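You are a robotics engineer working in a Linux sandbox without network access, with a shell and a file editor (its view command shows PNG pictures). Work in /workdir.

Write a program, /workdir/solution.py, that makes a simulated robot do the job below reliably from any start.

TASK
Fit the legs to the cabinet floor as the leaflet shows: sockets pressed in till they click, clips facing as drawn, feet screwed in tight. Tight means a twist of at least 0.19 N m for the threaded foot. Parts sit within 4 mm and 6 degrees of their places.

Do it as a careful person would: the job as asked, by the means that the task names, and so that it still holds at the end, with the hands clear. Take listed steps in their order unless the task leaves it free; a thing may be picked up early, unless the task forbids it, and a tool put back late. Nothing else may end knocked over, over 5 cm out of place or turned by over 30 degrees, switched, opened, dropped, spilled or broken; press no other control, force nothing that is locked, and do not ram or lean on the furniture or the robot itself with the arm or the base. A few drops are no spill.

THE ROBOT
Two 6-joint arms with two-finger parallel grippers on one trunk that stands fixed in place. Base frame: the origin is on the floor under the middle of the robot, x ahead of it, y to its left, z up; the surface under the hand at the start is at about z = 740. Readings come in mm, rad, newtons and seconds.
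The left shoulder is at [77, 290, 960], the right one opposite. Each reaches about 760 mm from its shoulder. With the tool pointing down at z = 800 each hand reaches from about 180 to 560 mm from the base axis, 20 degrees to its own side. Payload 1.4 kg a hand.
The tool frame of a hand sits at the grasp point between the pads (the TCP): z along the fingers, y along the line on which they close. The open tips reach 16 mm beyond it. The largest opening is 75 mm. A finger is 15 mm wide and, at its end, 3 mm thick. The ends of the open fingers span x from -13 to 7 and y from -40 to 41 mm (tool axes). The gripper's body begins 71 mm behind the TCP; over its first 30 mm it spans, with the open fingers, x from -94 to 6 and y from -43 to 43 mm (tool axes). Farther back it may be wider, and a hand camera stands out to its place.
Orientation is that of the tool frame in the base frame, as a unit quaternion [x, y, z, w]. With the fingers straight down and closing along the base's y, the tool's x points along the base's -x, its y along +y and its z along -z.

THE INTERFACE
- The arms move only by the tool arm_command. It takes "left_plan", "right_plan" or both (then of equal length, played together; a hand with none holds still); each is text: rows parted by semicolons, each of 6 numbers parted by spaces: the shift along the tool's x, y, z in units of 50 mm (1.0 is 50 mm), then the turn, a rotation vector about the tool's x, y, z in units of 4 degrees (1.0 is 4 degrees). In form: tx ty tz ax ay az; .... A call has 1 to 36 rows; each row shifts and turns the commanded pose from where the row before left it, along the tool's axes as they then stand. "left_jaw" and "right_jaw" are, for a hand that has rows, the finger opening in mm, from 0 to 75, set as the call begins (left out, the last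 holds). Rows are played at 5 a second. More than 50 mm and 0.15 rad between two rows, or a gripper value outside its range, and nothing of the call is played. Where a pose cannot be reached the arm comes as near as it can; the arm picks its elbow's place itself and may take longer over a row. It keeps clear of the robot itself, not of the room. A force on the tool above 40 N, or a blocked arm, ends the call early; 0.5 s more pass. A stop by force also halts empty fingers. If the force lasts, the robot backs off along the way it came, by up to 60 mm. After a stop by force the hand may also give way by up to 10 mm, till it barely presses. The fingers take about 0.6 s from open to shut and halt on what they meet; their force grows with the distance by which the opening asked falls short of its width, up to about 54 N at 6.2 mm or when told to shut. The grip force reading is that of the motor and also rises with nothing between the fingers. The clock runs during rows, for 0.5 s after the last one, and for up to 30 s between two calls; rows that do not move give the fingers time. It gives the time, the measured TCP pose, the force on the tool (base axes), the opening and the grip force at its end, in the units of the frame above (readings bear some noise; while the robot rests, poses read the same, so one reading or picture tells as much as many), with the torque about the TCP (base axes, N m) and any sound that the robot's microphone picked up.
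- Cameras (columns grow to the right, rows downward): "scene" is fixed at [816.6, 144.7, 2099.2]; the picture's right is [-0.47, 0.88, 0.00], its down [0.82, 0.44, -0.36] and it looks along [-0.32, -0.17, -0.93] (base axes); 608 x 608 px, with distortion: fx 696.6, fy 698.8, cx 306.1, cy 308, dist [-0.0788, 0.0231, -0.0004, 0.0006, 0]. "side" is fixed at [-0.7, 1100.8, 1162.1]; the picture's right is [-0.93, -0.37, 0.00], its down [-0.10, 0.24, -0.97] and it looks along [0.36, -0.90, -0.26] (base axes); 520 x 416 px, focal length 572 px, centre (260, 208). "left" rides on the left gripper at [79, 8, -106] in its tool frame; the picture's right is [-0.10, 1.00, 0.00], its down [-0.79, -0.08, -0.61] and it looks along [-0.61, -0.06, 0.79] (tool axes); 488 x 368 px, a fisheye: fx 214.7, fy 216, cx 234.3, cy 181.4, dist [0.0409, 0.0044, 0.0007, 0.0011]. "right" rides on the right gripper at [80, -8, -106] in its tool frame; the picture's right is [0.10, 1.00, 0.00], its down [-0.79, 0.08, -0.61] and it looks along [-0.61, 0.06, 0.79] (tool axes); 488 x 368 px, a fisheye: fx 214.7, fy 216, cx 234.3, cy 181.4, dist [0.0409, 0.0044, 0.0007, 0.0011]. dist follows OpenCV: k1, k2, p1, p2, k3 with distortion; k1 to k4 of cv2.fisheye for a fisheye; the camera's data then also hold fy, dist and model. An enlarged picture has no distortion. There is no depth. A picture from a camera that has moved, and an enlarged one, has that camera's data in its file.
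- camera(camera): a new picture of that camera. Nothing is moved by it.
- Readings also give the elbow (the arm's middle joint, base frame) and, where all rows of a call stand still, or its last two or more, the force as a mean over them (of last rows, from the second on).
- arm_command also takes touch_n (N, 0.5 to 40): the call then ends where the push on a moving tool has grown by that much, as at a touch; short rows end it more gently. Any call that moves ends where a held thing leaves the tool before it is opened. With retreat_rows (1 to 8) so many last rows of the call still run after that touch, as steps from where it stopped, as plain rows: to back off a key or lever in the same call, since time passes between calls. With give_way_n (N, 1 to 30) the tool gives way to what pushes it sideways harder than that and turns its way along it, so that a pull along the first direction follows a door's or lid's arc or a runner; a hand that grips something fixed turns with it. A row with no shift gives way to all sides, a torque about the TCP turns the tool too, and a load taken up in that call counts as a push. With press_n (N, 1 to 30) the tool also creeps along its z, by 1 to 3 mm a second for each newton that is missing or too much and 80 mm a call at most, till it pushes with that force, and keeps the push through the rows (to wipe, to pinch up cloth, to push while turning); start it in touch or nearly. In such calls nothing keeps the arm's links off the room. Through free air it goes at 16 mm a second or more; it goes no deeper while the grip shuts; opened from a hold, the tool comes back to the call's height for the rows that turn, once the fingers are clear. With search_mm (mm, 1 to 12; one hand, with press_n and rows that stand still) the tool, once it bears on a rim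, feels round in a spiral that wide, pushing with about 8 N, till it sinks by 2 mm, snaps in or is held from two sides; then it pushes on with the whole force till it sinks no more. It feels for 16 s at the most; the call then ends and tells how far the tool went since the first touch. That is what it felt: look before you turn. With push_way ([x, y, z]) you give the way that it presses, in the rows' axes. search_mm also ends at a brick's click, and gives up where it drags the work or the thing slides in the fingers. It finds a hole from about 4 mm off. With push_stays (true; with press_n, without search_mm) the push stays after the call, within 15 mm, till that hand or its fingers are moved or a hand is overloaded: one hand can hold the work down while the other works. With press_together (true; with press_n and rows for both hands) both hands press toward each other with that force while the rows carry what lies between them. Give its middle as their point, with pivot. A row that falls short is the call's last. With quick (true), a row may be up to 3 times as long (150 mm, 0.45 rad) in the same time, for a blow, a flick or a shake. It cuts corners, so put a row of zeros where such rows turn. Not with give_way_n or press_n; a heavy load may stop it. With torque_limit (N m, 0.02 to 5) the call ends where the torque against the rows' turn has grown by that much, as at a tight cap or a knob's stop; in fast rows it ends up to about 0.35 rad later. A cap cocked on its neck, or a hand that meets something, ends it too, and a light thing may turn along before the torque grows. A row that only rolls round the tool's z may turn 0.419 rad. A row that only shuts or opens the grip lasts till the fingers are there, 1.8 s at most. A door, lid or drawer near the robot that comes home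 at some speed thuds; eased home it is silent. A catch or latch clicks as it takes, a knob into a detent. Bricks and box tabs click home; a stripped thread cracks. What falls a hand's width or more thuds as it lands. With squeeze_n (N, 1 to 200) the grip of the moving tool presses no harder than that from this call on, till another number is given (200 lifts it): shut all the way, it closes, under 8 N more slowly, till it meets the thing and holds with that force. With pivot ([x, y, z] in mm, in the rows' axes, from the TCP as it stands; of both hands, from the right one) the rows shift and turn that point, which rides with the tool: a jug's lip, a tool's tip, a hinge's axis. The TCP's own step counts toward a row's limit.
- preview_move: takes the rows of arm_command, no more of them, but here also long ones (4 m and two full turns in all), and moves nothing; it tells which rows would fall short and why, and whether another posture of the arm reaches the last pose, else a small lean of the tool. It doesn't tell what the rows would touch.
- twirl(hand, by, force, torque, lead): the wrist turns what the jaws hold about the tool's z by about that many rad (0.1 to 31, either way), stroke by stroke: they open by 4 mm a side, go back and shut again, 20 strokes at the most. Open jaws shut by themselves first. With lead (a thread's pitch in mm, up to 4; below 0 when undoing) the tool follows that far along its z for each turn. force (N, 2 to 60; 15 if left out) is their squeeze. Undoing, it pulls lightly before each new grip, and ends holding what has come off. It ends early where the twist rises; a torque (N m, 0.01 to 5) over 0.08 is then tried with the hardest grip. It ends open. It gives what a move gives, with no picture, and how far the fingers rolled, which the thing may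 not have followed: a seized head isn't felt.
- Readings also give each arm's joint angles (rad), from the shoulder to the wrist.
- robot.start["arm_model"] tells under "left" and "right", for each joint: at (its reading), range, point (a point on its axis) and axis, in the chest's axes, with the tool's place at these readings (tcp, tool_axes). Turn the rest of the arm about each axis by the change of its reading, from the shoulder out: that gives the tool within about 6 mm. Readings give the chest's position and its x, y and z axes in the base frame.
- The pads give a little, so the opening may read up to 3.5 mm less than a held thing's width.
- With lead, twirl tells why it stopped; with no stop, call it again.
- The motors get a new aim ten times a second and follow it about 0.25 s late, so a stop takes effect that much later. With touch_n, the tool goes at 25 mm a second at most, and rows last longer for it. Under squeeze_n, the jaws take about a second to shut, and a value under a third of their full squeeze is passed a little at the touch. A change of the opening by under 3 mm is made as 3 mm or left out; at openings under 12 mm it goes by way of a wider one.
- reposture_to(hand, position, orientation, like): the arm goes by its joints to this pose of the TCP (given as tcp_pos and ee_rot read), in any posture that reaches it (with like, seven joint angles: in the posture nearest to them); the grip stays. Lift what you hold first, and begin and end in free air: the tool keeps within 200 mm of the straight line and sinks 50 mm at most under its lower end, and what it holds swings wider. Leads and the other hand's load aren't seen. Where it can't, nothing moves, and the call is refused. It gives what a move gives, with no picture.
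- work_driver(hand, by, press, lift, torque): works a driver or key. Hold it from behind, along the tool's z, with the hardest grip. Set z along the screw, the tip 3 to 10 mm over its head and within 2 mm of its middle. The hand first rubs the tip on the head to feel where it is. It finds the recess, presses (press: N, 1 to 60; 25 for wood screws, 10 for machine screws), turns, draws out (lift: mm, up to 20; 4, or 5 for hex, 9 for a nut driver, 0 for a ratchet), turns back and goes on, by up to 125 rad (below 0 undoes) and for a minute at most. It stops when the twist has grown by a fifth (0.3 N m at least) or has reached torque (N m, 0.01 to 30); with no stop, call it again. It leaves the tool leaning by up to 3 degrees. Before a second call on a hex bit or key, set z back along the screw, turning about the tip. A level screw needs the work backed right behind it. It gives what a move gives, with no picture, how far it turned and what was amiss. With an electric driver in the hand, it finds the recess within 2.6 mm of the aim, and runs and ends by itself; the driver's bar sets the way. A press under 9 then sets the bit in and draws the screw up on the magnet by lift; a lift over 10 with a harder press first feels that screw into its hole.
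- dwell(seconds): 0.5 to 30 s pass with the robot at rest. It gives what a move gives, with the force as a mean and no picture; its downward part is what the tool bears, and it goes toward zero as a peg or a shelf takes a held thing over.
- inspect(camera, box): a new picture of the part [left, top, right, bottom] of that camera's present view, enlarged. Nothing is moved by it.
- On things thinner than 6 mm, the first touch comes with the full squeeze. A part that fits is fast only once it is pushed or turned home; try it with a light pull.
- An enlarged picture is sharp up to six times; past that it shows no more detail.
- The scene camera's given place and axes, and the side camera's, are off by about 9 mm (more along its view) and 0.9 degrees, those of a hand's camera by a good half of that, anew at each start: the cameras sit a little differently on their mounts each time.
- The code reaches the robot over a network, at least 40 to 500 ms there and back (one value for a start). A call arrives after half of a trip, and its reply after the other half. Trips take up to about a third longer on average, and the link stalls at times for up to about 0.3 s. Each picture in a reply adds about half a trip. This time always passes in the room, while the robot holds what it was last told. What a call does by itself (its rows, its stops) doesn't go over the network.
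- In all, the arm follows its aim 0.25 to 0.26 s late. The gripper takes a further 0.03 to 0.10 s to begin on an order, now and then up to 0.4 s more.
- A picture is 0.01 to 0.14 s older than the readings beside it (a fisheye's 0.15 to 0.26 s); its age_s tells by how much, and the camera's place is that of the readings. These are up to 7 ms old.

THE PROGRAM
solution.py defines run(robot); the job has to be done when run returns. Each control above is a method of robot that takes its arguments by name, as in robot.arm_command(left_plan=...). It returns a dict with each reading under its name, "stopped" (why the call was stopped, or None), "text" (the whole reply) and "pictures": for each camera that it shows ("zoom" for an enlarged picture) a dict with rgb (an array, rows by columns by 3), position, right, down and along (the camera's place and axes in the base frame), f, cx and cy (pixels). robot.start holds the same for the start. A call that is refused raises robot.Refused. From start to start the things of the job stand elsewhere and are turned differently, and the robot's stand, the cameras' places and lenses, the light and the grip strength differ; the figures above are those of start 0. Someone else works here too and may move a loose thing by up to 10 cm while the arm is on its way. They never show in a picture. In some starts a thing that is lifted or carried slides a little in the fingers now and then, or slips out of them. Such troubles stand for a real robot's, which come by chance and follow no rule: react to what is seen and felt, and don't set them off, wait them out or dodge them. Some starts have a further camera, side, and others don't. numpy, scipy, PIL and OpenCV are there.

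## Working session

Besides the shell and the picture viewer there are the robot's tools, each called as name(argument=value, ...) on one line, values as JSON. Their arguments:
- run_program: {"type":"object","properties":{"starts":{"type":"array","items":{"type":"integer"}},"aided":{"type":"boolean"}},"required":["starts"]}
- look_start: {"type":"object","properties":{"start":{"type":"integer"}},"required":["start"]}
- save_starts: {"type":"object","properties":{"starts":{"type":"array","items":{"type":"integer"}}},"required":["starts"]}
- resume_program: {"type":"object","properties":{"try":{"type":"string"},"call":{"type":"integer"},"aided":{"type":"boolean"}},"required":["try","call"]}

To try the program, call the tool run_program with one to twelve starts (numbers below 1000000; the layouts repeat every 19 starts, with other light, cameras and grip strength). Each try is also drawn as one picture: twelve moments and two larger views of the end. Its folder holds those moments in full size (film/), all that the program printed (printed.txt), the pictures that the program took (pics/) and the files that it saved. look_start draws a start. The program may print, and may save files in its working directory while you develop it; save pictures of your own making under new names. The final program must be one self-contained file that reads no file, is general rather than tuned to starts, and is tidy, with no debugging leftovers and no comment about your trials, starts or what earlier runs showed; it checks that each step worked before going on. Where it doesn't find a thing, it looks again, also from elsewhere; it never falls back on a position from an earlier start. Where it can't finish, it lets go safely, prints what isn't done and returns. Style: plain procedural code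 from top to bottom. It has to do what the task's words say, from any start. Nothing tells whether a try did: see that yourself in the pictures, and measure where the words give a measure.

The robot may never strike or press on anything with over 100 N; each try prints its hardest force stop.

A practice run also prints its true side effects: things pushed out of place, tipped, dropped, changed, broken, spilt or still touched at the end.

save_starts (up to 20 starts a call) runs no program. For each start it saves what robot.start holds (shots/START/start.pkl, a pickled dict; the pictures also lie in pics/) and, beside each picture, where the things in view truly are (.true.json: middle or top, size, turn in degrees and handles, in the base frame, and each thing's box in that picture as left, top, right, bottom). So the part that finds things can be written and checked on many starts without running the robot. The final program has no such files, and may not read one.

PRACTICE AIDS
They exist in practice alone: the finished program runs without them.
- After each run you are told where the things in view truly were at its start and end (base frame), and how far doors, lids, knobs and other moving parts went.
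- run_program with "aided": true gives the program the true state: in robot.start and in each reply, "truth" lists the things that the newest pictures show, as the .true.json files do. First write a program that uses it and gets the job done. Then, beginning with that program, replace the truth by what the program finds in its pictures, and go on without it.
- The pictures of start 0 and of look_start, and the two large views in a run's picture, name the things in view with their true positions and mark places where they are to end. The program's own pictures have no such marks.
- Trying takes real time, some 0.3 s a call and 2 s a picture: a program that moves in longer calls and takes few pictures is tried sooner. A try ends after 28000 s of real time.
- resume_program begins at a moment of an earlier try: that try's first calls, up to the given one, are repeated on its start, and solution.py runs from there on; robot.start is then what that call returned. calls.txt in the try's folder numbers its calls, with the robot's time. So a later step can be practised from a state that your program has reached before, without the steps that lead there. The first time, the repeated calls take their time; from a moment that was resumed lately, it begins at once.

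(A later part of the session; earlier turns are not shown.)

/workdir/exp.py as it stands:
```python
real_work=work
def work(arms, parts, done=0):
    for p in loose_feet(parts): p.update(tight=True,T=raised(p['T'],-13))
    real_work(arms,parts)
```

```bash
cd /workdir; cat src/i_find.py; cat dev.py; cat t5.py; cat t6.py; cat lg.sh; nproc; free -g
```

```text
CELL = 4.0

def tints(view):
    """For each pixel, from -1 to 1: whether it is of a black part, and whether of a clip. 0 is hidden by the other kind."""
    if "tints" not in view:
        v = np.log(cv2.GaussianBlur(view["rgb"].astype(np.float32), (0, 0), 0.8) + 10)
        x, y = np.meshgrid(np.arange(-125.0, 126, 10), np.arange(-430.0, 431, 10))
        uv = project(view, np.dstack([x, y, ground(x, y)]))
        wood = (sample(v, uv) - (ground(x, y) == FLOOR_Z)[..., None] * [0.2, 0.35, 0.52])[in_sight(view, uv)]
        wood = wood if len(wood) > 20 else np.log([[190.0, 165.0, 130.0]])
        r, g, b = np.moveaxis(v - np.median(wood - wood[:, :1], 0) - np.percentile(wood[:, 0], 60), -1, 0)
        black = np.clip(np.minimum.reduce([(b - 1.2 * r - 0.22) / 0.08, -r / 0.15, (0.2 - g + (r + b) / 2) / 0.06]), -1, 1)
        orange = np.clip((r - 0.7 * g - 0.3 * b - np.interp(r, [-0.6, 0], [0.3, 0.13])) / 0.06, -1, 1)
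        view["tints"] = np.dstack([np.maximum(black, np.minimum(orange, 0)), np.maximum(orange, np.minimum(black, 0))]).astype(np.float32)
    return view["tints"]

def facing(views, point):
    """The views that show this point well."""
    return [v for v in views if in_sight(v, project(v, point), 8) and (point - v["T"][:3, 3]) @ v["T"][:3, 2] > 20
            and np.linalg.norm(point - v["T"][:3, 3]) < 2.1 * v["f"][0]]

def tube_edges(eye, step):
    """A tube's outline but for its lower end, which a holder may hide, with the near edges of its grey band and its bore."""
    P, way, _ = outline(SHAPES["tube"], eye, DARK, step)
    edges = [(P[P[:, 2] > 11], way[P[:, 2] > 11])]
    out = drum(1, 0, 0, int(90 / step))[:int(90 / step)]
    for r, z, lighter, face in ((16, BAND_Z, UP + 0 * out, out), (BORE_R, HEIGHT["tube"], out, UP)):
        P = r * out + z * UP
        way = unit(np.cross(np.cross(UP, out), P - eye))
        ok = (np.sum(unit(eye - P) * face, 1) > 0.2) & (out @ unit(eye * [1, 1, 0]) > 0.3)
        edges.append((P[ok], (way * np.sign(np.sum(way * lighter, 1))[:, None])[ok]))
    P, way = (np.vstack(e) for e in zip(*edges))
    return P, way, np.full(len(P), DARK)

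def part_edges(kind, step=1.5):
    """A part's outline as a function of the eye, worked out anew only when the eye has moved round it."""
    known = []
    def edges_of(eye):
        for way, edges in known:
            if way @ unit(eye - MIDDLE[kind]) > 0.9993:
                return edges
        edges = tube_edges(eye, step) if kind == "tube" else outline(SHAPES[kind], eye, ORANGE if kind == "clip" else DARK, step)
        known.append((unit(eye - MIDDLE[kind]), edges))
        return known[-1][1]
    return edges_of

def colour_at(view, kind, T):
    """The tints of the pixels that would show the part."""
    return tints(view)[cv2.erode(paint(view, SHAPES[kind], T), np.ones((3, 3))) > view.get("hidden", 0), int(kind == "clip")]

def grey_end_up(views, T):
    """A tube's pose, turned end for end if its grey end is not where T has it."""
    ratios = []
    for view in views:
        eye = moved(np.linalg.inv(T), view["T"][:3, 3])
        way = turn(np.multiply.outer(np.linspace(-0.8, 0.8, 9), UP)) @ unit(eye * [1, 1, 0])
        uv = project(view, moved(T, 16 * way + np.multiply.outer([[98], [80]], UP)))
        if in_sight(view, uv).all() and np.hypot(*eye[:2]) > 0.25 * abs(eye[2] - 90):
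            end, shaft = np.median(sample(view["rgb"], uv).mean(-1), 1) + 10
            ratios.append(end / shaft)
    return T @ frame(turn([0, np.pi, 0]), HEIGHT["tube"] * UP) if ratios and np.median(ratios) < 1.45 else T

def stands_out(views, kind, T):
    """From 0 to 1: how far the pictures have the part's colour where it would lie, and not all round it."""
    inside, around = [np.zeros(1)], [np.zeros(1)]
    for view in views:
        mask = paint(view, SHAPES[kind], T)
        rim = cv2.dilate(mask, np.ones((11, 11))) - cv2.dilate(mask, np.ones((5, 5))) > view.get("hidden", 0)
        inside.append(colour_at(view, kind, T))
        around.append(tints(view)[rim, int(kind == "clip")] <= 0)
    return np.clip(np.concatenate(inside).mean() + 0.3, 0, 1) * min(1.5 * np.concatenate(around).mean(), 1)

def fit_part(views, kind, T, doubt, reaches):
    """Fits a part's pose, nudged about its middle in the floor's axes. Gives the pose and how well it is seen, from 0 to 1."""
    at = frame(p=moved(T, MIDDLE[kind]))
    place = lambda x: at @ nudge(x) @ np.linalg.inv(at) @ T
    x, matched, seen, _ = fit_edges(views, part_edges(kind), place, np.maximum(doubt, 1e-4), reaches, None, 0.4)
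    return place(x), matched / (seen + 40) * stands_out(views, kind, place(x))

def fit_resting(views, kind, T):
    """Fits a part that may slide and turn on its top. A clip is tried at other headings too while it fits badly."""
    fits = []
    for by in (0, 20, -20, 40, -40, 60, -60) if kind == "clip" and abs(T[2, 2]) > 0.9 else (0,):
        fits.append(fit_part(views, kind, T @ frame(turn(np.radians(by) * UP)), [5, 5, 0, 0, 0, 0.3], (8, 6, 4, 3, 3)))
        if fits[-1][1] > 0.7:
            break
    return max(fits, key=lambda fit: fit[1])

def vote_on_room(views, xs, ys):
    """How far the pictures agree that each cell over the bench holds a black part, or a clip."""
    x, y, z = np.meshgrid(xs, ys, CELL * (np.arange(28) + 0.5), indexing="ij")
    P = np.stack([x, y, z + ground(x, y)], -1).astype(np.float32)
    votes, count = np.zeros(x.shape + (2,), np.float32), np.zeros(x.shape, np.float32)
    for view in views:
        near = np.linalg.norm(P[:, :, 0] - view["T"][:3, 3], axis=-1) < 2.1 * view["f"][0]
        near &= in_sight(dict(view, hidden=np.zeros(view["rgb"].shape[:2])), project(view, P[:, :, 7]), -40)
        if near.any():
            uv = project(view, P[near])
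            ok = in_sight(view, uv)
            grown = cv2.dilate(tints(view), np.ones((3, 3)))
            votes[near] += ok[..., None] * np.vstack([sample(grown, piece) for piece in np.array_split(uv, 4) if len(piece)])
            count[near] += ok
    return votes / np.maximum(count + 0.5, 2.5)[..., None]

def match_rests(room, kind, rest):
    """For a part resting in this way over each cell: how well it fills the room that was voted for, at its best heading."""
    cells = np.stack(np.meshgrid(np.arange(-15, 16), np.arange(-15, 16), np.arange(28), indexing="ij"), -1)
    room = np.pad(np.moveaxis(room, 2, 0), ((0, 0), (18, 18), (18, 18)), constant_values=-0.3)
    _, nx, ny = np.array(room.shape) - 36
    headings = np.arange(0, 2 * np.pi, np.pi / 12) if kind == "clip" or rest[1] % 180 else np.zeros(1)
    T = resting(kind, rest, z=0)
    P = (cells + [0, 0, 0.5]) * CELL
    depth = outside_by(kind, moved(np.linalg.inv(T), P))
    body = depth < 0
    beside = (depth > 5) & (depth < 9) & body.any((0, 1)) & ~(depth < 4).any(2, keepdims=True)
    some = lambda points, n: points[np.random.default_rng(0).permutation(len(points))[:n]]
    body, beside = some(P[body & (depth > -7)], 60), some(P[beside], 40)
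    merits = []
    for heading in headings:
        mean = lambda points: sum(room[k, i:i + nx, j:j + ny] for i, j, k in np.round(
            points @ turn(heading * UP).T / CELL + [18, 18, -0.5]).astype(int)) / len(points)
        merits.append(mean(body) - 0.35 * (mean(beside) + 1))
    return np.max(merits, 0), headings[np.argmax(merits, 0)]

def overlap(a, b):
    inner = moved(np.linalg.inv(b["T"]) @ a["T"], np.vstack([0.75 * V + 0.25 * V.mean(0) for V in SHAPES[a["kind"]]]))
    return np.linalg.norm(middle(a) - middle(b)) < 20 or np.mean(outside_by(b["kind"], inner) < -1) > 0.1

def hiding(views, parts):
    """Copies of the views in which these parts' pixels don't count."""
    for view in views:
        layers(view), tints(view)
    pieces = [moved(p["T"], V) for p in parts for V in SHAPES[p["kind"]]]
    return [dict(view, hidden=view.get("hidden", 0) | paint(view, pieces, grow=2)) for view in views]

def find_parts(views, known, x_range=(-200, 310), y_range=(-470, 470)):
    """Finds the loose parts that the views show, beside the known ones."""
    xs, ys = np.arange(*x_range, CELL), np.arange(*y_range, CELL)
    room = vote_on_room(views, xs, ys)
    guesses = []
    for kind in SHAPES:
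        for rest in RESTS[kind]:
            merit, heading = match_rests(room[..., int(kind == "clip")], kind, rest)
            merit = merit.astype(np.float32)
            for i, j in np.argwhere((merit >= cv2.dilate(merit, np.ones((7, 7)))) & (merit > 0.05)):
                guesses.append({"kind": kind, "rest": rest, "merit": merit[i, j], "at": np.array([xs[i], ys[j]]),
                                "T": resting(kind, rest, heading[i, j], xs[i], ys[j])})
    found, views = [], hiding(views, known)
    guesses = sorted((g for g in guesses if not any(overlap(g, p) for p in known)), key=lambda g: -g["merit"])
    for _ in range(60):
        if not guesses:
            break
        first = guesses[0]
        rivals = list({(g["kind"], g["rest"]): g for g in guesses[::-1] if np.linalg.norm((g["at"] - first["at"])) < 25
                       and (g["kind"] == "clip") == (first["kind"] == "clip")}.values())
        guesses = [g for g in guesses if not any(g is r for r in rivals)]
        shown = facing(views, middle(first))
        for g in rivals:
            g["T"], g["share"] = fit_resting(shown, g["kind"], g["T"])
        best = max(rivals, key=lambda g: g["share"])
        T, share = fit_part(shown, best["kind"], best["T"], [5, 5, 6, 0.3, 0.3, 0.3], (12, 9, 6, 4, 3, 3))
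        if share > best["share"] + 0.12 and (np.linalg.norm(T[2, :3] - best["T"][2, :3]) > 0.14 or abs(T[2, 3] - best["T"][2, 3]) > 11):
            best.update(T=T, share=share, rest=None)
        best["rivals"] = [(g["kind"], g["rest"], round(float(g["merit"]), 2), round(float(g["share"]), 2)) for g in sorted(rivals, key=lambda g: -g["share"])[:2]]  #DEV
        if best["share"] > 0.3:
            found.append(dict(best, T=grey_end_up(shown, best["T"])) if best["kind"] == "tube" else best)
            guesses = [g for g in guesses if not overlap(g, best)]
            views = hiding(views, [best])
    return found
import glob,pickle,json,time
for f in sorted(glob.glob('/workdir/src/[a-w]_*.py')): exec(compile(open(f).read(),f,'exec'))
from tr import truth
from mont import mont
from scipy.optimize import least_squares
np.set_printoptions(suppress=True,precision=2,linewidth=200)
OFF={0:(100,0),1:(0,0),2:(50,-50),3:(0,0),4:(50,150),5:(50,-50),6:(100,0),7:(150,50),8:(0,0),9:(100,50),10:(50,0),11:(100,150),12:(150,50),13:(150,0),14:(0,0),15:(0,50),16:(150,150),17:(50,50),18:(0,100)}
def centre(i): return np.array([335+OFF[i%19][0],-105+OFF[i%19][1],0.])
ALL=[(x,y) for x in(-85,85) for y in(-160,160)]
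def draw_fit(v,k=1):
    im=cv2.resize(v['rgb'][...,::-1],None,fx=k,fy=k,interpolation=cv2.INTER_CUBIC).copy()
    ok,uv,n,off,hgt,good=v['fit']
    for p,g in zip(uv,good): cv2.circle(im,tuple(np.round((p+0.5)*k-0.5).astype(int)),1,(0,255,0) if g else (0,0,255),-1)
    return im
def draw_fit(v,k=1,gamma=1):
    im=cv2.resize((255*(v['rgb'][...,::-1]/255.)**gamma).astype(np.uint8),None,fx=k,fy=k,interpolation=cv2.INTER_CUBIC).copy()
    if 'hidden' in v:
        im[cv2.resize(v['hidden'],im.shape[1::-1],interpolation=0)>0,0]=110
    if 'fit' in v:
        uv,n,off,hgt=v['fit']
        for p,g in zip(uv,(hgt>0)&(abs(off)<1.2)):
            x,y=np.round((p+0.5)*k-0.5).astype(int);im[y:y+2,x:x+2]=(0,255,0) if g else (0,0,255)
    return im
def tool_of(r,h): return frame(Rot.from_quat(r[h+'_ee_rot']).as_matrix(),r[h+'_tcp_pos'])
SETS=[96,97,98,99,100,102,103,104,107,108,112,113]
HEIGHT={'socket':41,'tube':105,'foot':44,'clip':14}
def true_part(t,c):
    kind=next(k for k in SHAPES if k in t['name']);p=np.array(t['centre'])-c
    a=np.radians(t['yaw']-90)
    if kind=='clip': p=p-12*np.array([np.cos(a),np.sin(a),0])
    return {'kind':kind,'T':frame(turn(a*UP),[p[0],p[1],t['foot_top_z'][0]]),'tilt':t['tilt'],'centre':np.array(t['centre'])-c}
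def survey_data(i):
    V,tr,S,arms=pickle.load(open(glob.glob(f'/workdir/runs/*_start{i}/survey.pkl')[-1],'rb'))
    given=V['scene']['T'];m=locate(V['scene'],HOLES,np.r_[[10]*3,[0.016]*3],0.03)
    for n in('zl','zr','zm'): V[n]['T']=V['scene']['T']@np.linalg.inv(given)@V[n]['T']
    return V,[true_part(t,centre(i)) for t in truth(i%19)],S,arms,m
def load_view(run,n):
    w=pickle.load(open(glob.glob(f'/workdir/runs/{run}*/views/{n}.pkl')[0],'rb'))
    w['rgb']=cv2.imdecode(w.pop('png'),1)
    if 'hidden' in w: w['hidden']=cv2.imdecode(w['hidden'],0)
    return w
def load_ck(run,n): return pickle.load(open(glob.glob(f'/workdir/runs/{run}*/ck{n}.pkl')[0],'rb'))
def draw_parts(v,parts,k=1,gamma=0.8):
    v=dict(v);v.pop('fit',0);im=draw_fit(v,k,gamma)
    for p in parts:
        P=outline([moved(p['T'],V) for V in SHAPES[p['kind']]],v['T'][:3,3],0,2)[0]
        P=P[(P-v['T'][:3,3])@v['T'][:3,2]>0]
        for x,y in np.round((project(v,P)+0.5)*k-0.5).astype(int):
            if 0<=x<im.shape[1] and 0<=y<im.shape[0]: im[y,x]=(0,255,0)
    return im
def tile(ims,cols,out='/workdir/v/m.png'):
    h,w=max(i.shape[0] for i in ims),max(i.shape[1] for i in ims);rows=-(-len(ims)//cols)
    M=np.zeros((rows*h,cols*w,3),np.uint8)
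    for k,i in enumerate(ims): M[k//cols*h:k//cols*h+i.shape[0],k%cols*w:k%cols*w+i.shape[1]]=i
    cv2.imwrite(out,M)
from dev import *
import sys
for i in [int(a) for a in sys.argv[1:]] or SETS:
    V,P,S,arms,m=survey_data(i)
    for n in('zl','zr','zm'): V[n]['hidden']=paint(V[n],[SHELF],S,3)
    t=time.time();F=find_parts([v for n,v in V.items() if n!='scene'],[]);t=time.time()-t
    err=[];msg=[]
    for p in P:
        cen=lambda f:moved(f['T'],[11*(f['kind']=='clip'),0,HEIGHT[f['kind']]/2])
        c=[f for f in F if f['kind']==p['kind'] and np.linalg.norm(cen(f)-p['centre'])<12]
        if not c: msg.append(('MISS',p['kind'],p['centre']));continue
        f=c[0];f['ok']=1;tilt=np.degrees(np.arccos(f['T'][2,2]))
        err.append((np.linalg.norm(cen(f)-p['centre']),f['share'],f['merit']))
        if abs(tilt-p['tilt'])>3 or f['share']<0.5 or err[-1][0]>2.5: msg.append((p['kind'],p['centre'],'e%.1f tilt'%err[-1][0],p['tilt'],round(tilt),f['rivals'],round(f['share'],2)))
    for f in F:
        if 'ok' not in f: msg.append(('FALSE',f['kind'],middle(f).round(),f['rivals'],round(f['share'],2)))
    e=np.array(err);print(i,'t %.0f'%t,len(F),'err %.1f %.1f share %.2f..%.2f merit %.2f'%(e[:,0].mean(),e[:,0].max(),e[:,1].min(),e[:,1].max(),e[:,2].min()))
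    for x in msg: print('   ',*x)
from dev import *
import sys
class R: pass
JOB=[('socket',h,759,0,25) for h in HOLES]+[('tube',h,774,0,40) for h in HOLES]+[('clip',HOLES[0],800,90,92),('clip',HOLES[2],800,90,92),('clip',HOLES[2],814,180,80),('clip',HOLES[3],800,180,92)]+[('foot',h,861,0,32) for h in HOLES]
print({k:len(g) for k,g in GRIPS.items()},len(hand_skin(50)))
for i in [int(a) for a in sys.argv[1:]]:
    rb=R();rb.start=pickle.load(open(f'shots/{i}/start.pkl','rb'));S=frame(p=-centre(i))
    arms=[make_arm(rb,h,S) for h in('left','right')]
    parts=[true_part(t,centre(i)) for t in truth(i)]
    if any(p['tilt']>2 for p in parts):
        n=next(k for k in SETS+[0] if k%19==i or k==0)
        if n:
            import os
            if not os.path.exists(f'/tmp/f{n}.pkl'):
                V=survey_data(n)[0];pickle.dump(find_parts([v for k,v in V.items() if k!='scene'],[]),open(f'/tmp/f{n}.pkl','wb'))
            F=pickle.load(open(f'/tmp/f{n}.pkl','rb'))
        for p in parts:
            if p['tilt']>2: p['T']=min(F,key=lambda f:np.linalg.norm(middle(f)-p['centre']))['T'] if n else resting('foot',(0,180),0,*p['centre'][:2])
            if p['tilt']==90 and p['T'][0,2]<0: p['T']=p['T']@frame(turn([0,np.pi,0]),[0,0,105])
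    out=[];t0=time.time();import io,contextlib
    for kind,hole,z,yaw,rise in JOB:
        goal=frame(turn(np.radians(yaw)*UP),[*hole,z]);leg=[p for p in parts if p.get('hole')==hole]
        for n in range(4):
            with contextlib.redirect_stdout(io.StringIO()) as f: m=plan_move(arms,parts,[p for p in parts if p['kind']==kind and 'hole' not in p],goal,rise,leg)
            if m is None: out.append(kind[0]+'-NONE');break
            arm,part,tool,g,st=m
            out.append('%s%s%.0f/%s'%(kind[0],arm['hand'][0].upper(),np.degrees(np.arccos(min(1,-tool[2,2]))),f.getvalue().split()[1][:-2])+('>' if st is not None else ''))
            if st is None: part.update(T=goal,hole=hole);break
            part['T']=st
    print(i,'%.0fs'%(time.time()-t0),' '.join(out),flush=True)
#!/bin/bash
# lg.sh run pattern [width] : compact log lines
grep -hE "$2" /workdir/runs/$1*/log.txt | sed -E 's/^#([0-9]+) t[0-9]+ c[0-9]+ +/\1 /; s/ Q \[[^]]*\]//; s/ [lr] \[[^]]*\] F/ F/; s/ f\([^)]*\)//; s/ +/ /g' | cut -c1-${3:-120}
2
               total        used        free      shared  buff/cache   available
Mem:               3           0           3           0           0           3
Swap:              0           0           0
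```

```bash
cd /workdir; ./lg.sh 040 "TURN|LEG|placed|at plate|SETBACK" 150 | cut -c1-150 | head -120
```

```text
931 LEG seen c(13 5 z796 t13 y112) t(0 0 z774 t0 y85)
931 TURN (85.0, 160.0) 800.0 left 4.6 8 way [ 0.14 -0.83 -0.54]
936 at plate [-0.1 -0.6 -0. ] F [-4.61, 1.44, 2.32] w 16.0 
939 LEG shut c(13 4 z799 t5 y110) t(1 -1 z774 t1 y83)
943 placed [1.9 0.5 0.2] F [-0.22, -1.97, 3.25] w 4.1 
944 LEG placed c(5 15 z802 t5 y161) t(0 1 z774 t1 y95)
951 LEG seen c(5 14 z797 t12 y158) t(0 1 z774 t0 y92)
951 TURN (85.0, 160.0) 800.0 left 43.5 5 way [-0.34 0. -0.94]
955 at plate [ 0.3 -1.3 -1.2] F [0.06, 0.63, 2.11] w 54.5 
958 LEG shut c(6 13 z796 t14 y155) t(0 1 z774 t0 y92)
961 placed [ 3.6 -2.3 0.3] F [-0.3, -2.69, 2.25] w 43.7 
962 LEG placed c(1 17 z800 t2 y176) t(1 2 z774 t3 y96)
969 LEG seen c(0 15 z798 t8 y178) t(0 1 z774 t0 y95)
969 TURN (85.0, 160.0) 800.0 left 43.5 3 way [-0.34 0. -0.94]
973 at plate [ 0.9 -0.8 0.1] F [0.11, 0.84, 2.18] w 55.7 
976 LEG shut c(0 15 z798 t8 y177) t(0 1 z774 t0 y95)
979 placed [ 3.1 -1. 1.4] F [0.25, -1.91, 2.76] w 43.5 
980 LEG placed c(0 17 z800 t1 y179) t(0 1 z774 t0 y94)
987 LEG seen c(0 17 z799 t2 y180) t(0 1 z774 t0 y94)
1002 LEG seen c(11 7 z800 t0 y126) c(-4 14 z809 t15 y-163) t(0 0 z774 t0 y172)
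1002 TURN (-85.0, 160.0) 800.0 right 4.6 3 way [ 0.03 0.41 -0.91]
1009 at plate [-0.5 -0.1 0.1] F [1.1, -0.02, 2.41] w 15.7 
1012 LEG shut c(10 8 z800 t0 y127) c(-5 14 z810 t14 y-161) t(0 0 z774 t0 y172)
1015 placed [ 2.7 -0.6 -1.5] F [-5.72, -7.05, 1.87] w 4.2 
1016 LEG placed c(10 12 z800 t0 y136) c(-6 13 z810 t15 y-153) t(0 1 z774 t0 y174)
1029 LEG seen c(10 12 z799 t1 y137) c(-6 12 z811 t13 y-153) t(0 0 z774 t0 y174)
1029 TURN (-85.0, 160.0) 800.0 right 4.6 3 way [ 0.06 0.76 -0.65]
1038 at plate [-1.8 -1.9 -6.7] F [2.22, -1.74, 4.43] w 15.3 
1038 SETBACK the fingers met something beside a clip
1082 LEG seen c(9 9 z800 t0 y134) c(-6 12 z811 t12 y-152) t(0 0 z774 t0 y171)
1082 TURN (-85.0, 160.0) 800.0 right 4.6 3 way [ 0.11 0.4 -0.91]
1089 at plate [-0.2 0.9 0.3] F [0.92, -0.48, 2.34] w 16.0 
1092 LEG shut c(8 10 z800 t5 y135) c(-8 13 z811 t14 y-149) t(-1 1 z774 t1 y172)
1095 placed [ 1.1 -0.4 1.2] F [-5.43, -7.64, 2.93] w 4.3 
1096 LEG placed c(7 12 z800 t5 y144) c(-9 11 z811 t13 y-140) t(0 1 z774 t0 y173)
1109 LEG seen c(8 12 z800 t0 y144) c(-9 12 z810 t14 y-142) t(0 1 z774 t0 y173)
1109 TURN (-85.0, 160.0) 800.0 right 4.6 3 way [ 0.1 0.73 -0.68]
1116 at plate [ -3.9 -4. -10.9] F [4.63, -1.66, 6.27] w 15.3 
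1116 SETBACK the fingers met something beside a clip
1159 LEG seen c(7 11 z800 t0 y147) c(-9 10 z810 t15 y-139) t(0 0 z774 t0 y172)
1159 TURN (-85.0, 160.0) 800.0 right 4.6 3 way [ 0.12 0.71 -0.7 ]
1166 at plate [ -2.3 -4.6 -13.7] F [4.32, -2.2, 6.13] w 15.8 
1166 SETBACK the fingers met something beside a clip
1209 LEG seen c(7 12 z800 t1 y148) c(-8 11 z810 t15 y-140) t(1 0 z774 t1 y171)
1209 TURN (-85.0, 160.0) 814.0 left 4.6 8 way [ 0.24 0.55 -0.8 ]
1214 at plate [ 0.5 0.3 -0.5] F [0.48, 0.91, 2.02] w 15.0 
1217 LEG shut c(7 12 z800 t0 y152) c(-8 8 z814 t5 y-139) t(0 -2 z774 t2 y173)
1221 placed [ 4.2 -0. -0.5] F [4.47, 1.07, -1.76] w 4.3 
1222 LEG placed c(7 13 z798 t6 y149) c(-16 0 z815 t5 y-89) t(-2 1 z774 t3 y176)
1225 SETBACK there is no clear way for the arm
1267 LEG seen c(8 12 z800 t0 y151) c(-15 0 z811 t5 y-90) t(0 0 z774 t0 y176)
1267 TURN (-85.0, 160.0) 800.0 left 43.5 5 way [-0.26 -0. -0.97]
1273 at plate [-0.4 -0.3 -0.4] F [0.33, 0.92, 2.13] w 54.0 
1276 LEG shut c(8 11 z799 t4 y150) c(-13 -1 z812 t13 y-85) t(1 -1 z774 t0 y177)
1279 placed [ 5.6 -0.4 0.4] F [2.71, -3.79, -1.57] w 43.5 
1280 LEG placed c(1 18 z801 t2 y179) c(-13 0 z812 t14 y-75) t(0 3 z774 t4 y177)
1290 LEG seen c(1 15 z800 t0 y177) c(-13 -3 z810 t15 y-75) t(0 0 z774 t0 y177)
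1290 TURN (-85.0, 160.0) 814.0 right 4.6 4 way [ 0.19 -0.81 -0.56]
1298 at plate [0.4 0.6 0.1] F [-2.17, -4.03, 2.04] w 16.0 
1301 LEG shut c(1 16 z799 t1 y175) c(-11 0 z813 t3 y-75) t(1 3 z774 t5 y168)
1304 placed [ 3.4 -1.4 -0.6] F [3.71, 2.87, -1.72] w 4.3 
1305 LEG placed c(1 15 z798 t5 y173) c(-16 1 z814 t2 y-91) t(-1 2 z774 t3 y154)
1317 LEG seen c(1 15 z800 t0 y173) c(-16 0 z812 t6 y-90) t(-1 0 z774 t0 y154)
1317 TURN (-85.0, 160.0) 800.0 left 43.5 3 way [-0.26 0. -0.97]
1321 at plate [-1.4 -0.3 -0.3] F [0.68, 1.12, 2.46] w 54.0 
1324 LEG shut c(2 14 z800 t1 y172) c(-16 0 z812 t7 y-90) t(-1 0 z774 t0 y155)
1327 placed [ 5.2 -0.8 1.1] F [2.24, -3.02, -1.1] w 43.5 
1328 LEG placed c(0 18 z801 t1 y177) c(-15 2 z813 t10 y-86) t(-1 3 z773 t4 y153)
1338 LEG seen c(1 15 z800 t0 y176) c(-15 0 z810 t13 y-87) t(0 0 z774 t0 y153)
1338 TURN (-85.0, 160.0) 814.0 right 4.6 3 way [ 0.19 -0.79 -0.58]
1346 at plate [0.8 0.5 0.7] F [-1.75, -3.99, 2.07] w 15.3 
1349 LEG shut c(2 15 z799 t2 y174) c(-12 2 z812 t5 y-88) t(1 3 z774 t5 y150)
1352 placed [ 2.5 -1.6 -0.5] F [4.67, 3.7, -3.02] w 4.3 
1353 LEG placed c(1 16 z797 t9 y173) c(-14 2 z815 t5 y-91) t(-1 3 z775 t4 y147)
1367 LEG seen c(1 15 z800 t0 y172) c(-16 -1 z813 t3 y-86) t(-1 0 z774 t0 y149)
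1367 TURN (-85.0, 160.0) 800.0 left 43.5 3 way [-0.26 0. -0.97]
1372 at plate [-0.7 0.6 0.3] F [0.64, 0.83, 2.56] w 54.0 
1375 LEG shut c(1 14 z798 t6 y174) c(-14 -1 z813 t13 y-86) t(0 0 z774 t0 y149)
1378 placed [4.4 0.7 0.4] F [3.59, -4.12, -2.69] w 43.5 
1379 LEG placed c(0 18 z800 t4 y-179) c(-14 2 z813 t16 y-81) t(0 3 z774 t5 y148)
1389 LEG seen c(0 15 z798 t7 y-180) c(-14 -1 z813 t16 y-81) t(0 1 z774 t0 y148)
1389 TURN (-85.0, 160.0) 800.0 left 43.5 3 way [-0.34 -0. -0.94]
1394 at plate [-0.1 -1.1 0.6] F [0.67, 1.17, 2.42] w 54.0 
1397 LEG shut c(1 15 z797 t9 y179) t(1 1 z774 t1 y149) c(-13 -1 z814 t13 y-84)
1400 placed [ 4.8 -0.4 0.1] F [-0.48, -2.71, 1.02] w 43.5 
1401 LEG placed c(0 18 z801 t1 y178) c(-14 0 z811 t17 y-76) t(-1 3 z773 t4 y151)
1411 LEG seen c(1 15 z798 t4 y177) c(-14 -3 z811 t17 y-76) t(0 0 z774 t0 y151)
1411 TURN (-85.0, 160.0) 800.0 left 43.5 3 way [-0.34 -0. -0.94]
1415 at plate [ 0.1 -0.4 -0.7] F [0.43, 0.85, 2.46] w 54.0 
1418 LEG shut c(2 15 z798 t5 y175) c(-13 -3 z812 t15 y-77) t(0 0 z774 t0 y151)
1421 placed [ 4. -0.8 1. ] F [0.48, -2.32, 2.08] w 43.5 
1422 LEG placed c(0 17 z801 t0 y178) c(-14 -2 z810 t17 y-73) t(-1 3 z774 t3 y151)
1432 LEG seen c(0 15 z799 t2 y177) c(-14 -4 z810 t17 y-73) t(0 0 z774 t0 y151)
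1432 TURN (-85.0, 160.0) 814.0 right 4.6 4 way [ 0.22 -0.82 -0.53]
1440 at plate [ 1.9 1.2 -1.8] F [-2.92, -4.05, 1.48] w 15.3 
1443 LEG shut c(1 17 z799 t3 y176) c(-12 -1 z812 t6 y-73) t(1 3 z774 t4 y151)
1446 placed [ 3.2 1.6 -1.3] F [4.03, 3.0, -2.11] w 4.1 
1447 LEG placed c(1 17 z797 t6 y172) c(-15 2 z814 t5 y-91) t(-2 2 z774 t3 y146)
1460 LEG seen c(1 15 z800 t0 y172) c(-16 1 z812 t5 y-94) t(-1 0 z774 t0 y147)
1460 TURN (-85.0, 160.0) 800.0 left 43.5 3 way [-0.26 0. -0.97]
1465 at plate [-1.9 0. 0.3] F [0.89, 0.9, 2.44] w 54.0 
1468 LEG shut c(2 15 z799 t1 y172) c(-14 1 z812 t10 y-91) t(0 0 z774 t0 y147)
1471 placed [ 4.5 -0.1 0.6] F [3.47, -3.78, -1.83] w 43.5 
1472 LEG placed c(0 17 z800 t2 y179) c(-14 2 z811 t14 y-84) t(0 3 z774 t4 y145)
1482 LEG seen c(0 15 z800 t0 y178) c(-14 -1 z810 t14 y-83) t(0 0 z774 t0 y145)
1482 TURN (-85.0, 160.0) 814.0 right 4.6 3 way [ 0.21 -0.79 -0.58]
1490 at plate [1.6 0.2 0.1] F [-2.28, -4.31, 1.99] w 15.1 
1493 LEG shut c(1 16 z799 t2 y178) c(-11 2 z812 t6 y-83) t(1 3 z774 t5 y143)
1496 placed [ 2.4 -1.5 0.1] F [4.12, 3.18, -2.53] w 4.3 
1497 LEG placed c(1 16 z798 t7 y176) c(-14 2 z814 t6 y-91) t(-1 3 z774 t3 y138)
1510 LEG seen c(1 15 z800 t1 y176) c(-16 -1 z813 t4 y-86) t(-1 0 z774 t1 y139)
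1510 TURN (-85.0, 160.0) 814.0 right 43.5 3 way [-0.42 0. -0.91]
1519 at plate [ 0. 0.5 -0.4] F [-0.63, 0.48, 2.36] w 54.3 
1522 LEG shut c(1 15 z800 t0 y176) c(-16 -1 z812 t6 y-87) t(0 -1 z774 t1 y138)
1525 placed [ 4.4 -2.4 1.6] F [2.08, 5.85, -0.04] w 45.5 
1526 LEG placed c(2 15 z800 t0 y174) c(-14 1 z811 t8 y-91) t(1 1 z774 t2 y134)
1539 LEG seen c(1 14 z800 t0 y173) c(-15 1 z810 t13 y-92) t(-1 1 z774 t0 y133)
1539 TURN (-85.0, 160.0) 800.0 left 43.5 3 way [-0.26 -0. -0.97]
1543 at plate [-0.4 1.5 -0.2] F [0.6, 1.18, 2.47] w 54.0 
1546 LEG shut c(1 14 z800 t1 y174) c(-15 1 z810 t13 y-91) t(-1 1 z774 t0 y133)
```

```bash
cd /workdir; ls runs/040*/ | head -30; ls runs/040*/pics | tail -5; ls runs/040*/pics | wc -l; tail -3 runs/040*/calls.txt | cut -c1-200; cat cl.py
```

```text
calls.txt
ck1071.pkl
ck1149.pkl
ck1199.pkl
ck1257.pkl
ck921.pkl
ck987.pkl
film
film.png
log.txt
pics
printed.txt
solution.py
views
w1071.pkl
w1149.pkl
w1199.pkl
w1257.pkl
w921.pkl
w987.pkl
996_zoom.png
998_left.json
998_left.png
999_zoom.json
999_zoom.png
534
1586 3398.9 s inspect
1587 3399.6 s camera
1588 3403.7 s arm_command
# cl.py run : clip history
import sys,re,glob
for f in sorted(glob.glob(f'/workdir/runs/{sys.argv[1]}*/log.txt')):
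    out=[];step=''
    for l in open(f):
        m=re.search(r'truth (seated|measured) clip \[(.*?)\].*tilt (\d+)/.*yaw (-?[\d.]+)/',l)
        if 'CLIP' in l: est=re.search(r'CLIP \((.*?)\) (\d+) (\d+)',l);e=[float(x) for x in est[1].replace('|','').split()]
        if 'strokes' in l: out.append('\n   S')
        if m:
            x,y,z=map(float,m[2].split());hx,hy=(85 if x>0 else -85),(160 if y>0 else -160);r=((x-hx)**2+(y-hy)**2)**.5
            out.append('%s r%.0f t%s y%.0f'%('|' if m[1]=='seated' else '>',r,m[3],float(m[4]))+(' (%.1f %.1f t%.0f y%.0f %s/%s)'%(e[0],e[1],e[4],e[5],est[2],est[3]) if m[1]=='measured' else ''))
    print(f.split('/')[-2],' '.join(out))
```

```bash
cd /workdir; for d in runs/034_*; do echo $d $(tail -1 $d/log.txt) $(grep -c SETBACK $d/log.txt) $(grep CHECKPOINT $d/log.txt | tail -1); done; tail -1 runs/040*/log.txt; du -sh runs; df -h /workdir | tail -1; ls -la --time-style=full-iso runs/034_start53/ck*.pkl | awk '{print $7,$9}' | sort | cut -c1-8,19- | tr '\n' ' ' | sed 's#runs/034_start53/##g'
```

```text
runs/034_start38 #924 t1933 c48 END 0 #847 t1728 c47 CHECKPOINT 847 done 19
runs/034_start40 #827 t1580 c45 END 0 #750 t1391 c44 CHECKPOINT 750 done 19
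runs/034_start43 #852 t1662 c57 END 1 #775 t1471 c56 CHECKPOINT 775 done 19
runs/034_start47 #1134 t1593 c50 END 0 #1008 t1408 c47 CHECKPOINT 1008 done 0
runs/034_start49 #637 t1257 c136 END 5 #637 t1257 c136 CHECKPOINT 637 done 11
runs/034_start51 #1004 t1870 c57 END 1 #913 t1662 c56 CHECKPOINT 913 done 19
runs/034_start53 #919 t1986 c111 END 3 #842 t1781 c110 CHECKPOINT 842 done 19
runs/034_start54 #1080 t2171 c59 END 1 #992 t1951 c58 CHECKPOINT 992 done 19
#1588 t3404 c110 END
2.4G	runs
/dev/vda        252G  4.0G   78G   5% /
05:47:57 ck43.pkl 05:49:06 ck69.pkl 05:50:32 ck98.pkl 05:51:50 ck126.pkl 05:52:53 ck153.pkl 05:53:54 ck178.pkl 05:55:00 ck206.pkl 05:55:53 ck230.pkl 05:57:01 ck262.pkl 05:58:03 ck290.pkl 05:59:07 ck318.pkl 06:00:10 ck343.pkl 06:01:19 ck368.pkl 06:02:17 ck392.pkl 06:03:27 ck421.pkl 06:04:28 ck451.pkl 06:05:44 ck474.pkl 06:06:54 ck507.pkl 06:07:52 ck535.pkl 06:08:37 ck560.pkl 06:09:35 ck588.pkl 06:10:29 ck617.pkl 06:15:12 ck688.pkl 06:20:34 ck764.pkl 06:25:53 ck842.pkl 
```

```bash
cd /workdir; rm -f exp.py; cp -r src src_old_ctx9; cat ed.py; cat an37.py; cat build.py
```

```text
def sub(f,a,b,n=1):
    s=open('/workdir/src/'+f).read()
    if a not in s: print('MISSING',f,a[:70]);return
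    open('/workdir/src/'+f,'w').write(s.replace(a,b) if n==0 else s.replace(a,b,n))
def between(f,a,b,new):
    s=open('/workdir/src/'+f).read();i=s.index(a);j=s.index(b,i) if b else len(s)
    open('/workdir/src/'+f,'w').write(s[:i]+new+s[j:])
from dev import *
import sys
arms0,parts,_,_=load_ck('034_start40',494)
for p in parts:
    p['goal']=p['T']
    if p['kind']=='foot': p['T']=raised(p['T'],-13)
E_=[(pointing([34,0,8],h,p)@frame(p=[0,0,-9]),44) for h in(0,180) for p in range(-70,71,5)]
F_=[(frame(turn([0,r,0]),[33.7,s*14,5])@pointing([0,0,0],90*s*w,-p*w)@frame(p=[0,0,-11]),4.7) for s in(-1,1) for w in(-1,1) for p in np.arange(15,76,2.5) for r in(0,-0.07,-0.14)]
def best(arms,clip,G,open_by):
    b=(-99,'')
    for arm in arms:
        solids=obstacles(arm,parts,[clip])
        poses=clip['T']@np.array([g[0] for g in G])
        Q=joints_for(arm,poses[:,None]@frame(p=np.multiply.outer([0,-15,-35],UP)))
        ok=np.flatnonzero(leeway(arm['chain'],Q).min(1)>0.04)
        if len(ok):
            room=room_for(arm,Q[ok].reshape(-1,6),hand_skin(G[0][1]+open_by),solids).reshape(-1,3).min(1)
            b=max(b,(room.max(),arm['hand'][0]))
    return b
clips=sorted([p for p in parts if p['kind']=='clip'],key=lambda p:(p['hole'],p['T'][2,3]))
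yaws=(0,-20,-45,-70,-100,-140,180,120,60,25)
print(yaws)
for lay in sorted(set(OFF.values())):
    arms=[dict(a,errors=a['errors']*0,rest=np.eye(4),stand=frame(p=[-335-lay[0],105-lay[1],0])) for a in arms0]
    row=[]
    for clip in clips:
        out=[]
        for yaw in yaws:
            clip['T']=clip_pose(clip['goal'],np.r_[3,0,0,0,0,np.radians(yaw)])
            e,f=best(arms,clip,E_,12),best(arms,clip,F_,10)
            out.append('%s/%s'%tuple(('%d'%min(x[0],9) if x[0]>0 else '-') for x in(e,f)))
        clip['T']=clip['goal'];row.append(' '.join(out))
    print('%9s'%(lay,),' | '.join(row),flush=True)
import sys,glob
# build.py exp.py  -> dev solution with experiment ; build.py -> dev solution ; build.py final -> stripped
arg=sys.argv[1] if len(sys.argv)>1 else ''
fs=sorted(glob.glob('/workdir/src/[a-w]_*.py'))+([arg] if arg.endswith('.py') else sorted(glob.glob('/workdir/src/[x-z]_*.py')))
if arg.endswith('.py'): fs.insert(-1,'/workdir/xcommon.py')
s=''.join(open(f).read() for f in fs if not(arg=='final' and '_dev' in f))
if arg=='final': s=''.join(l for l in s.splitlines(True) if '#DEV' not in l)
compile(s,'solution.py','exec')
open('/workdir/solution.py','w').write(s);print(len(s.splitlines()),'lines')
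```

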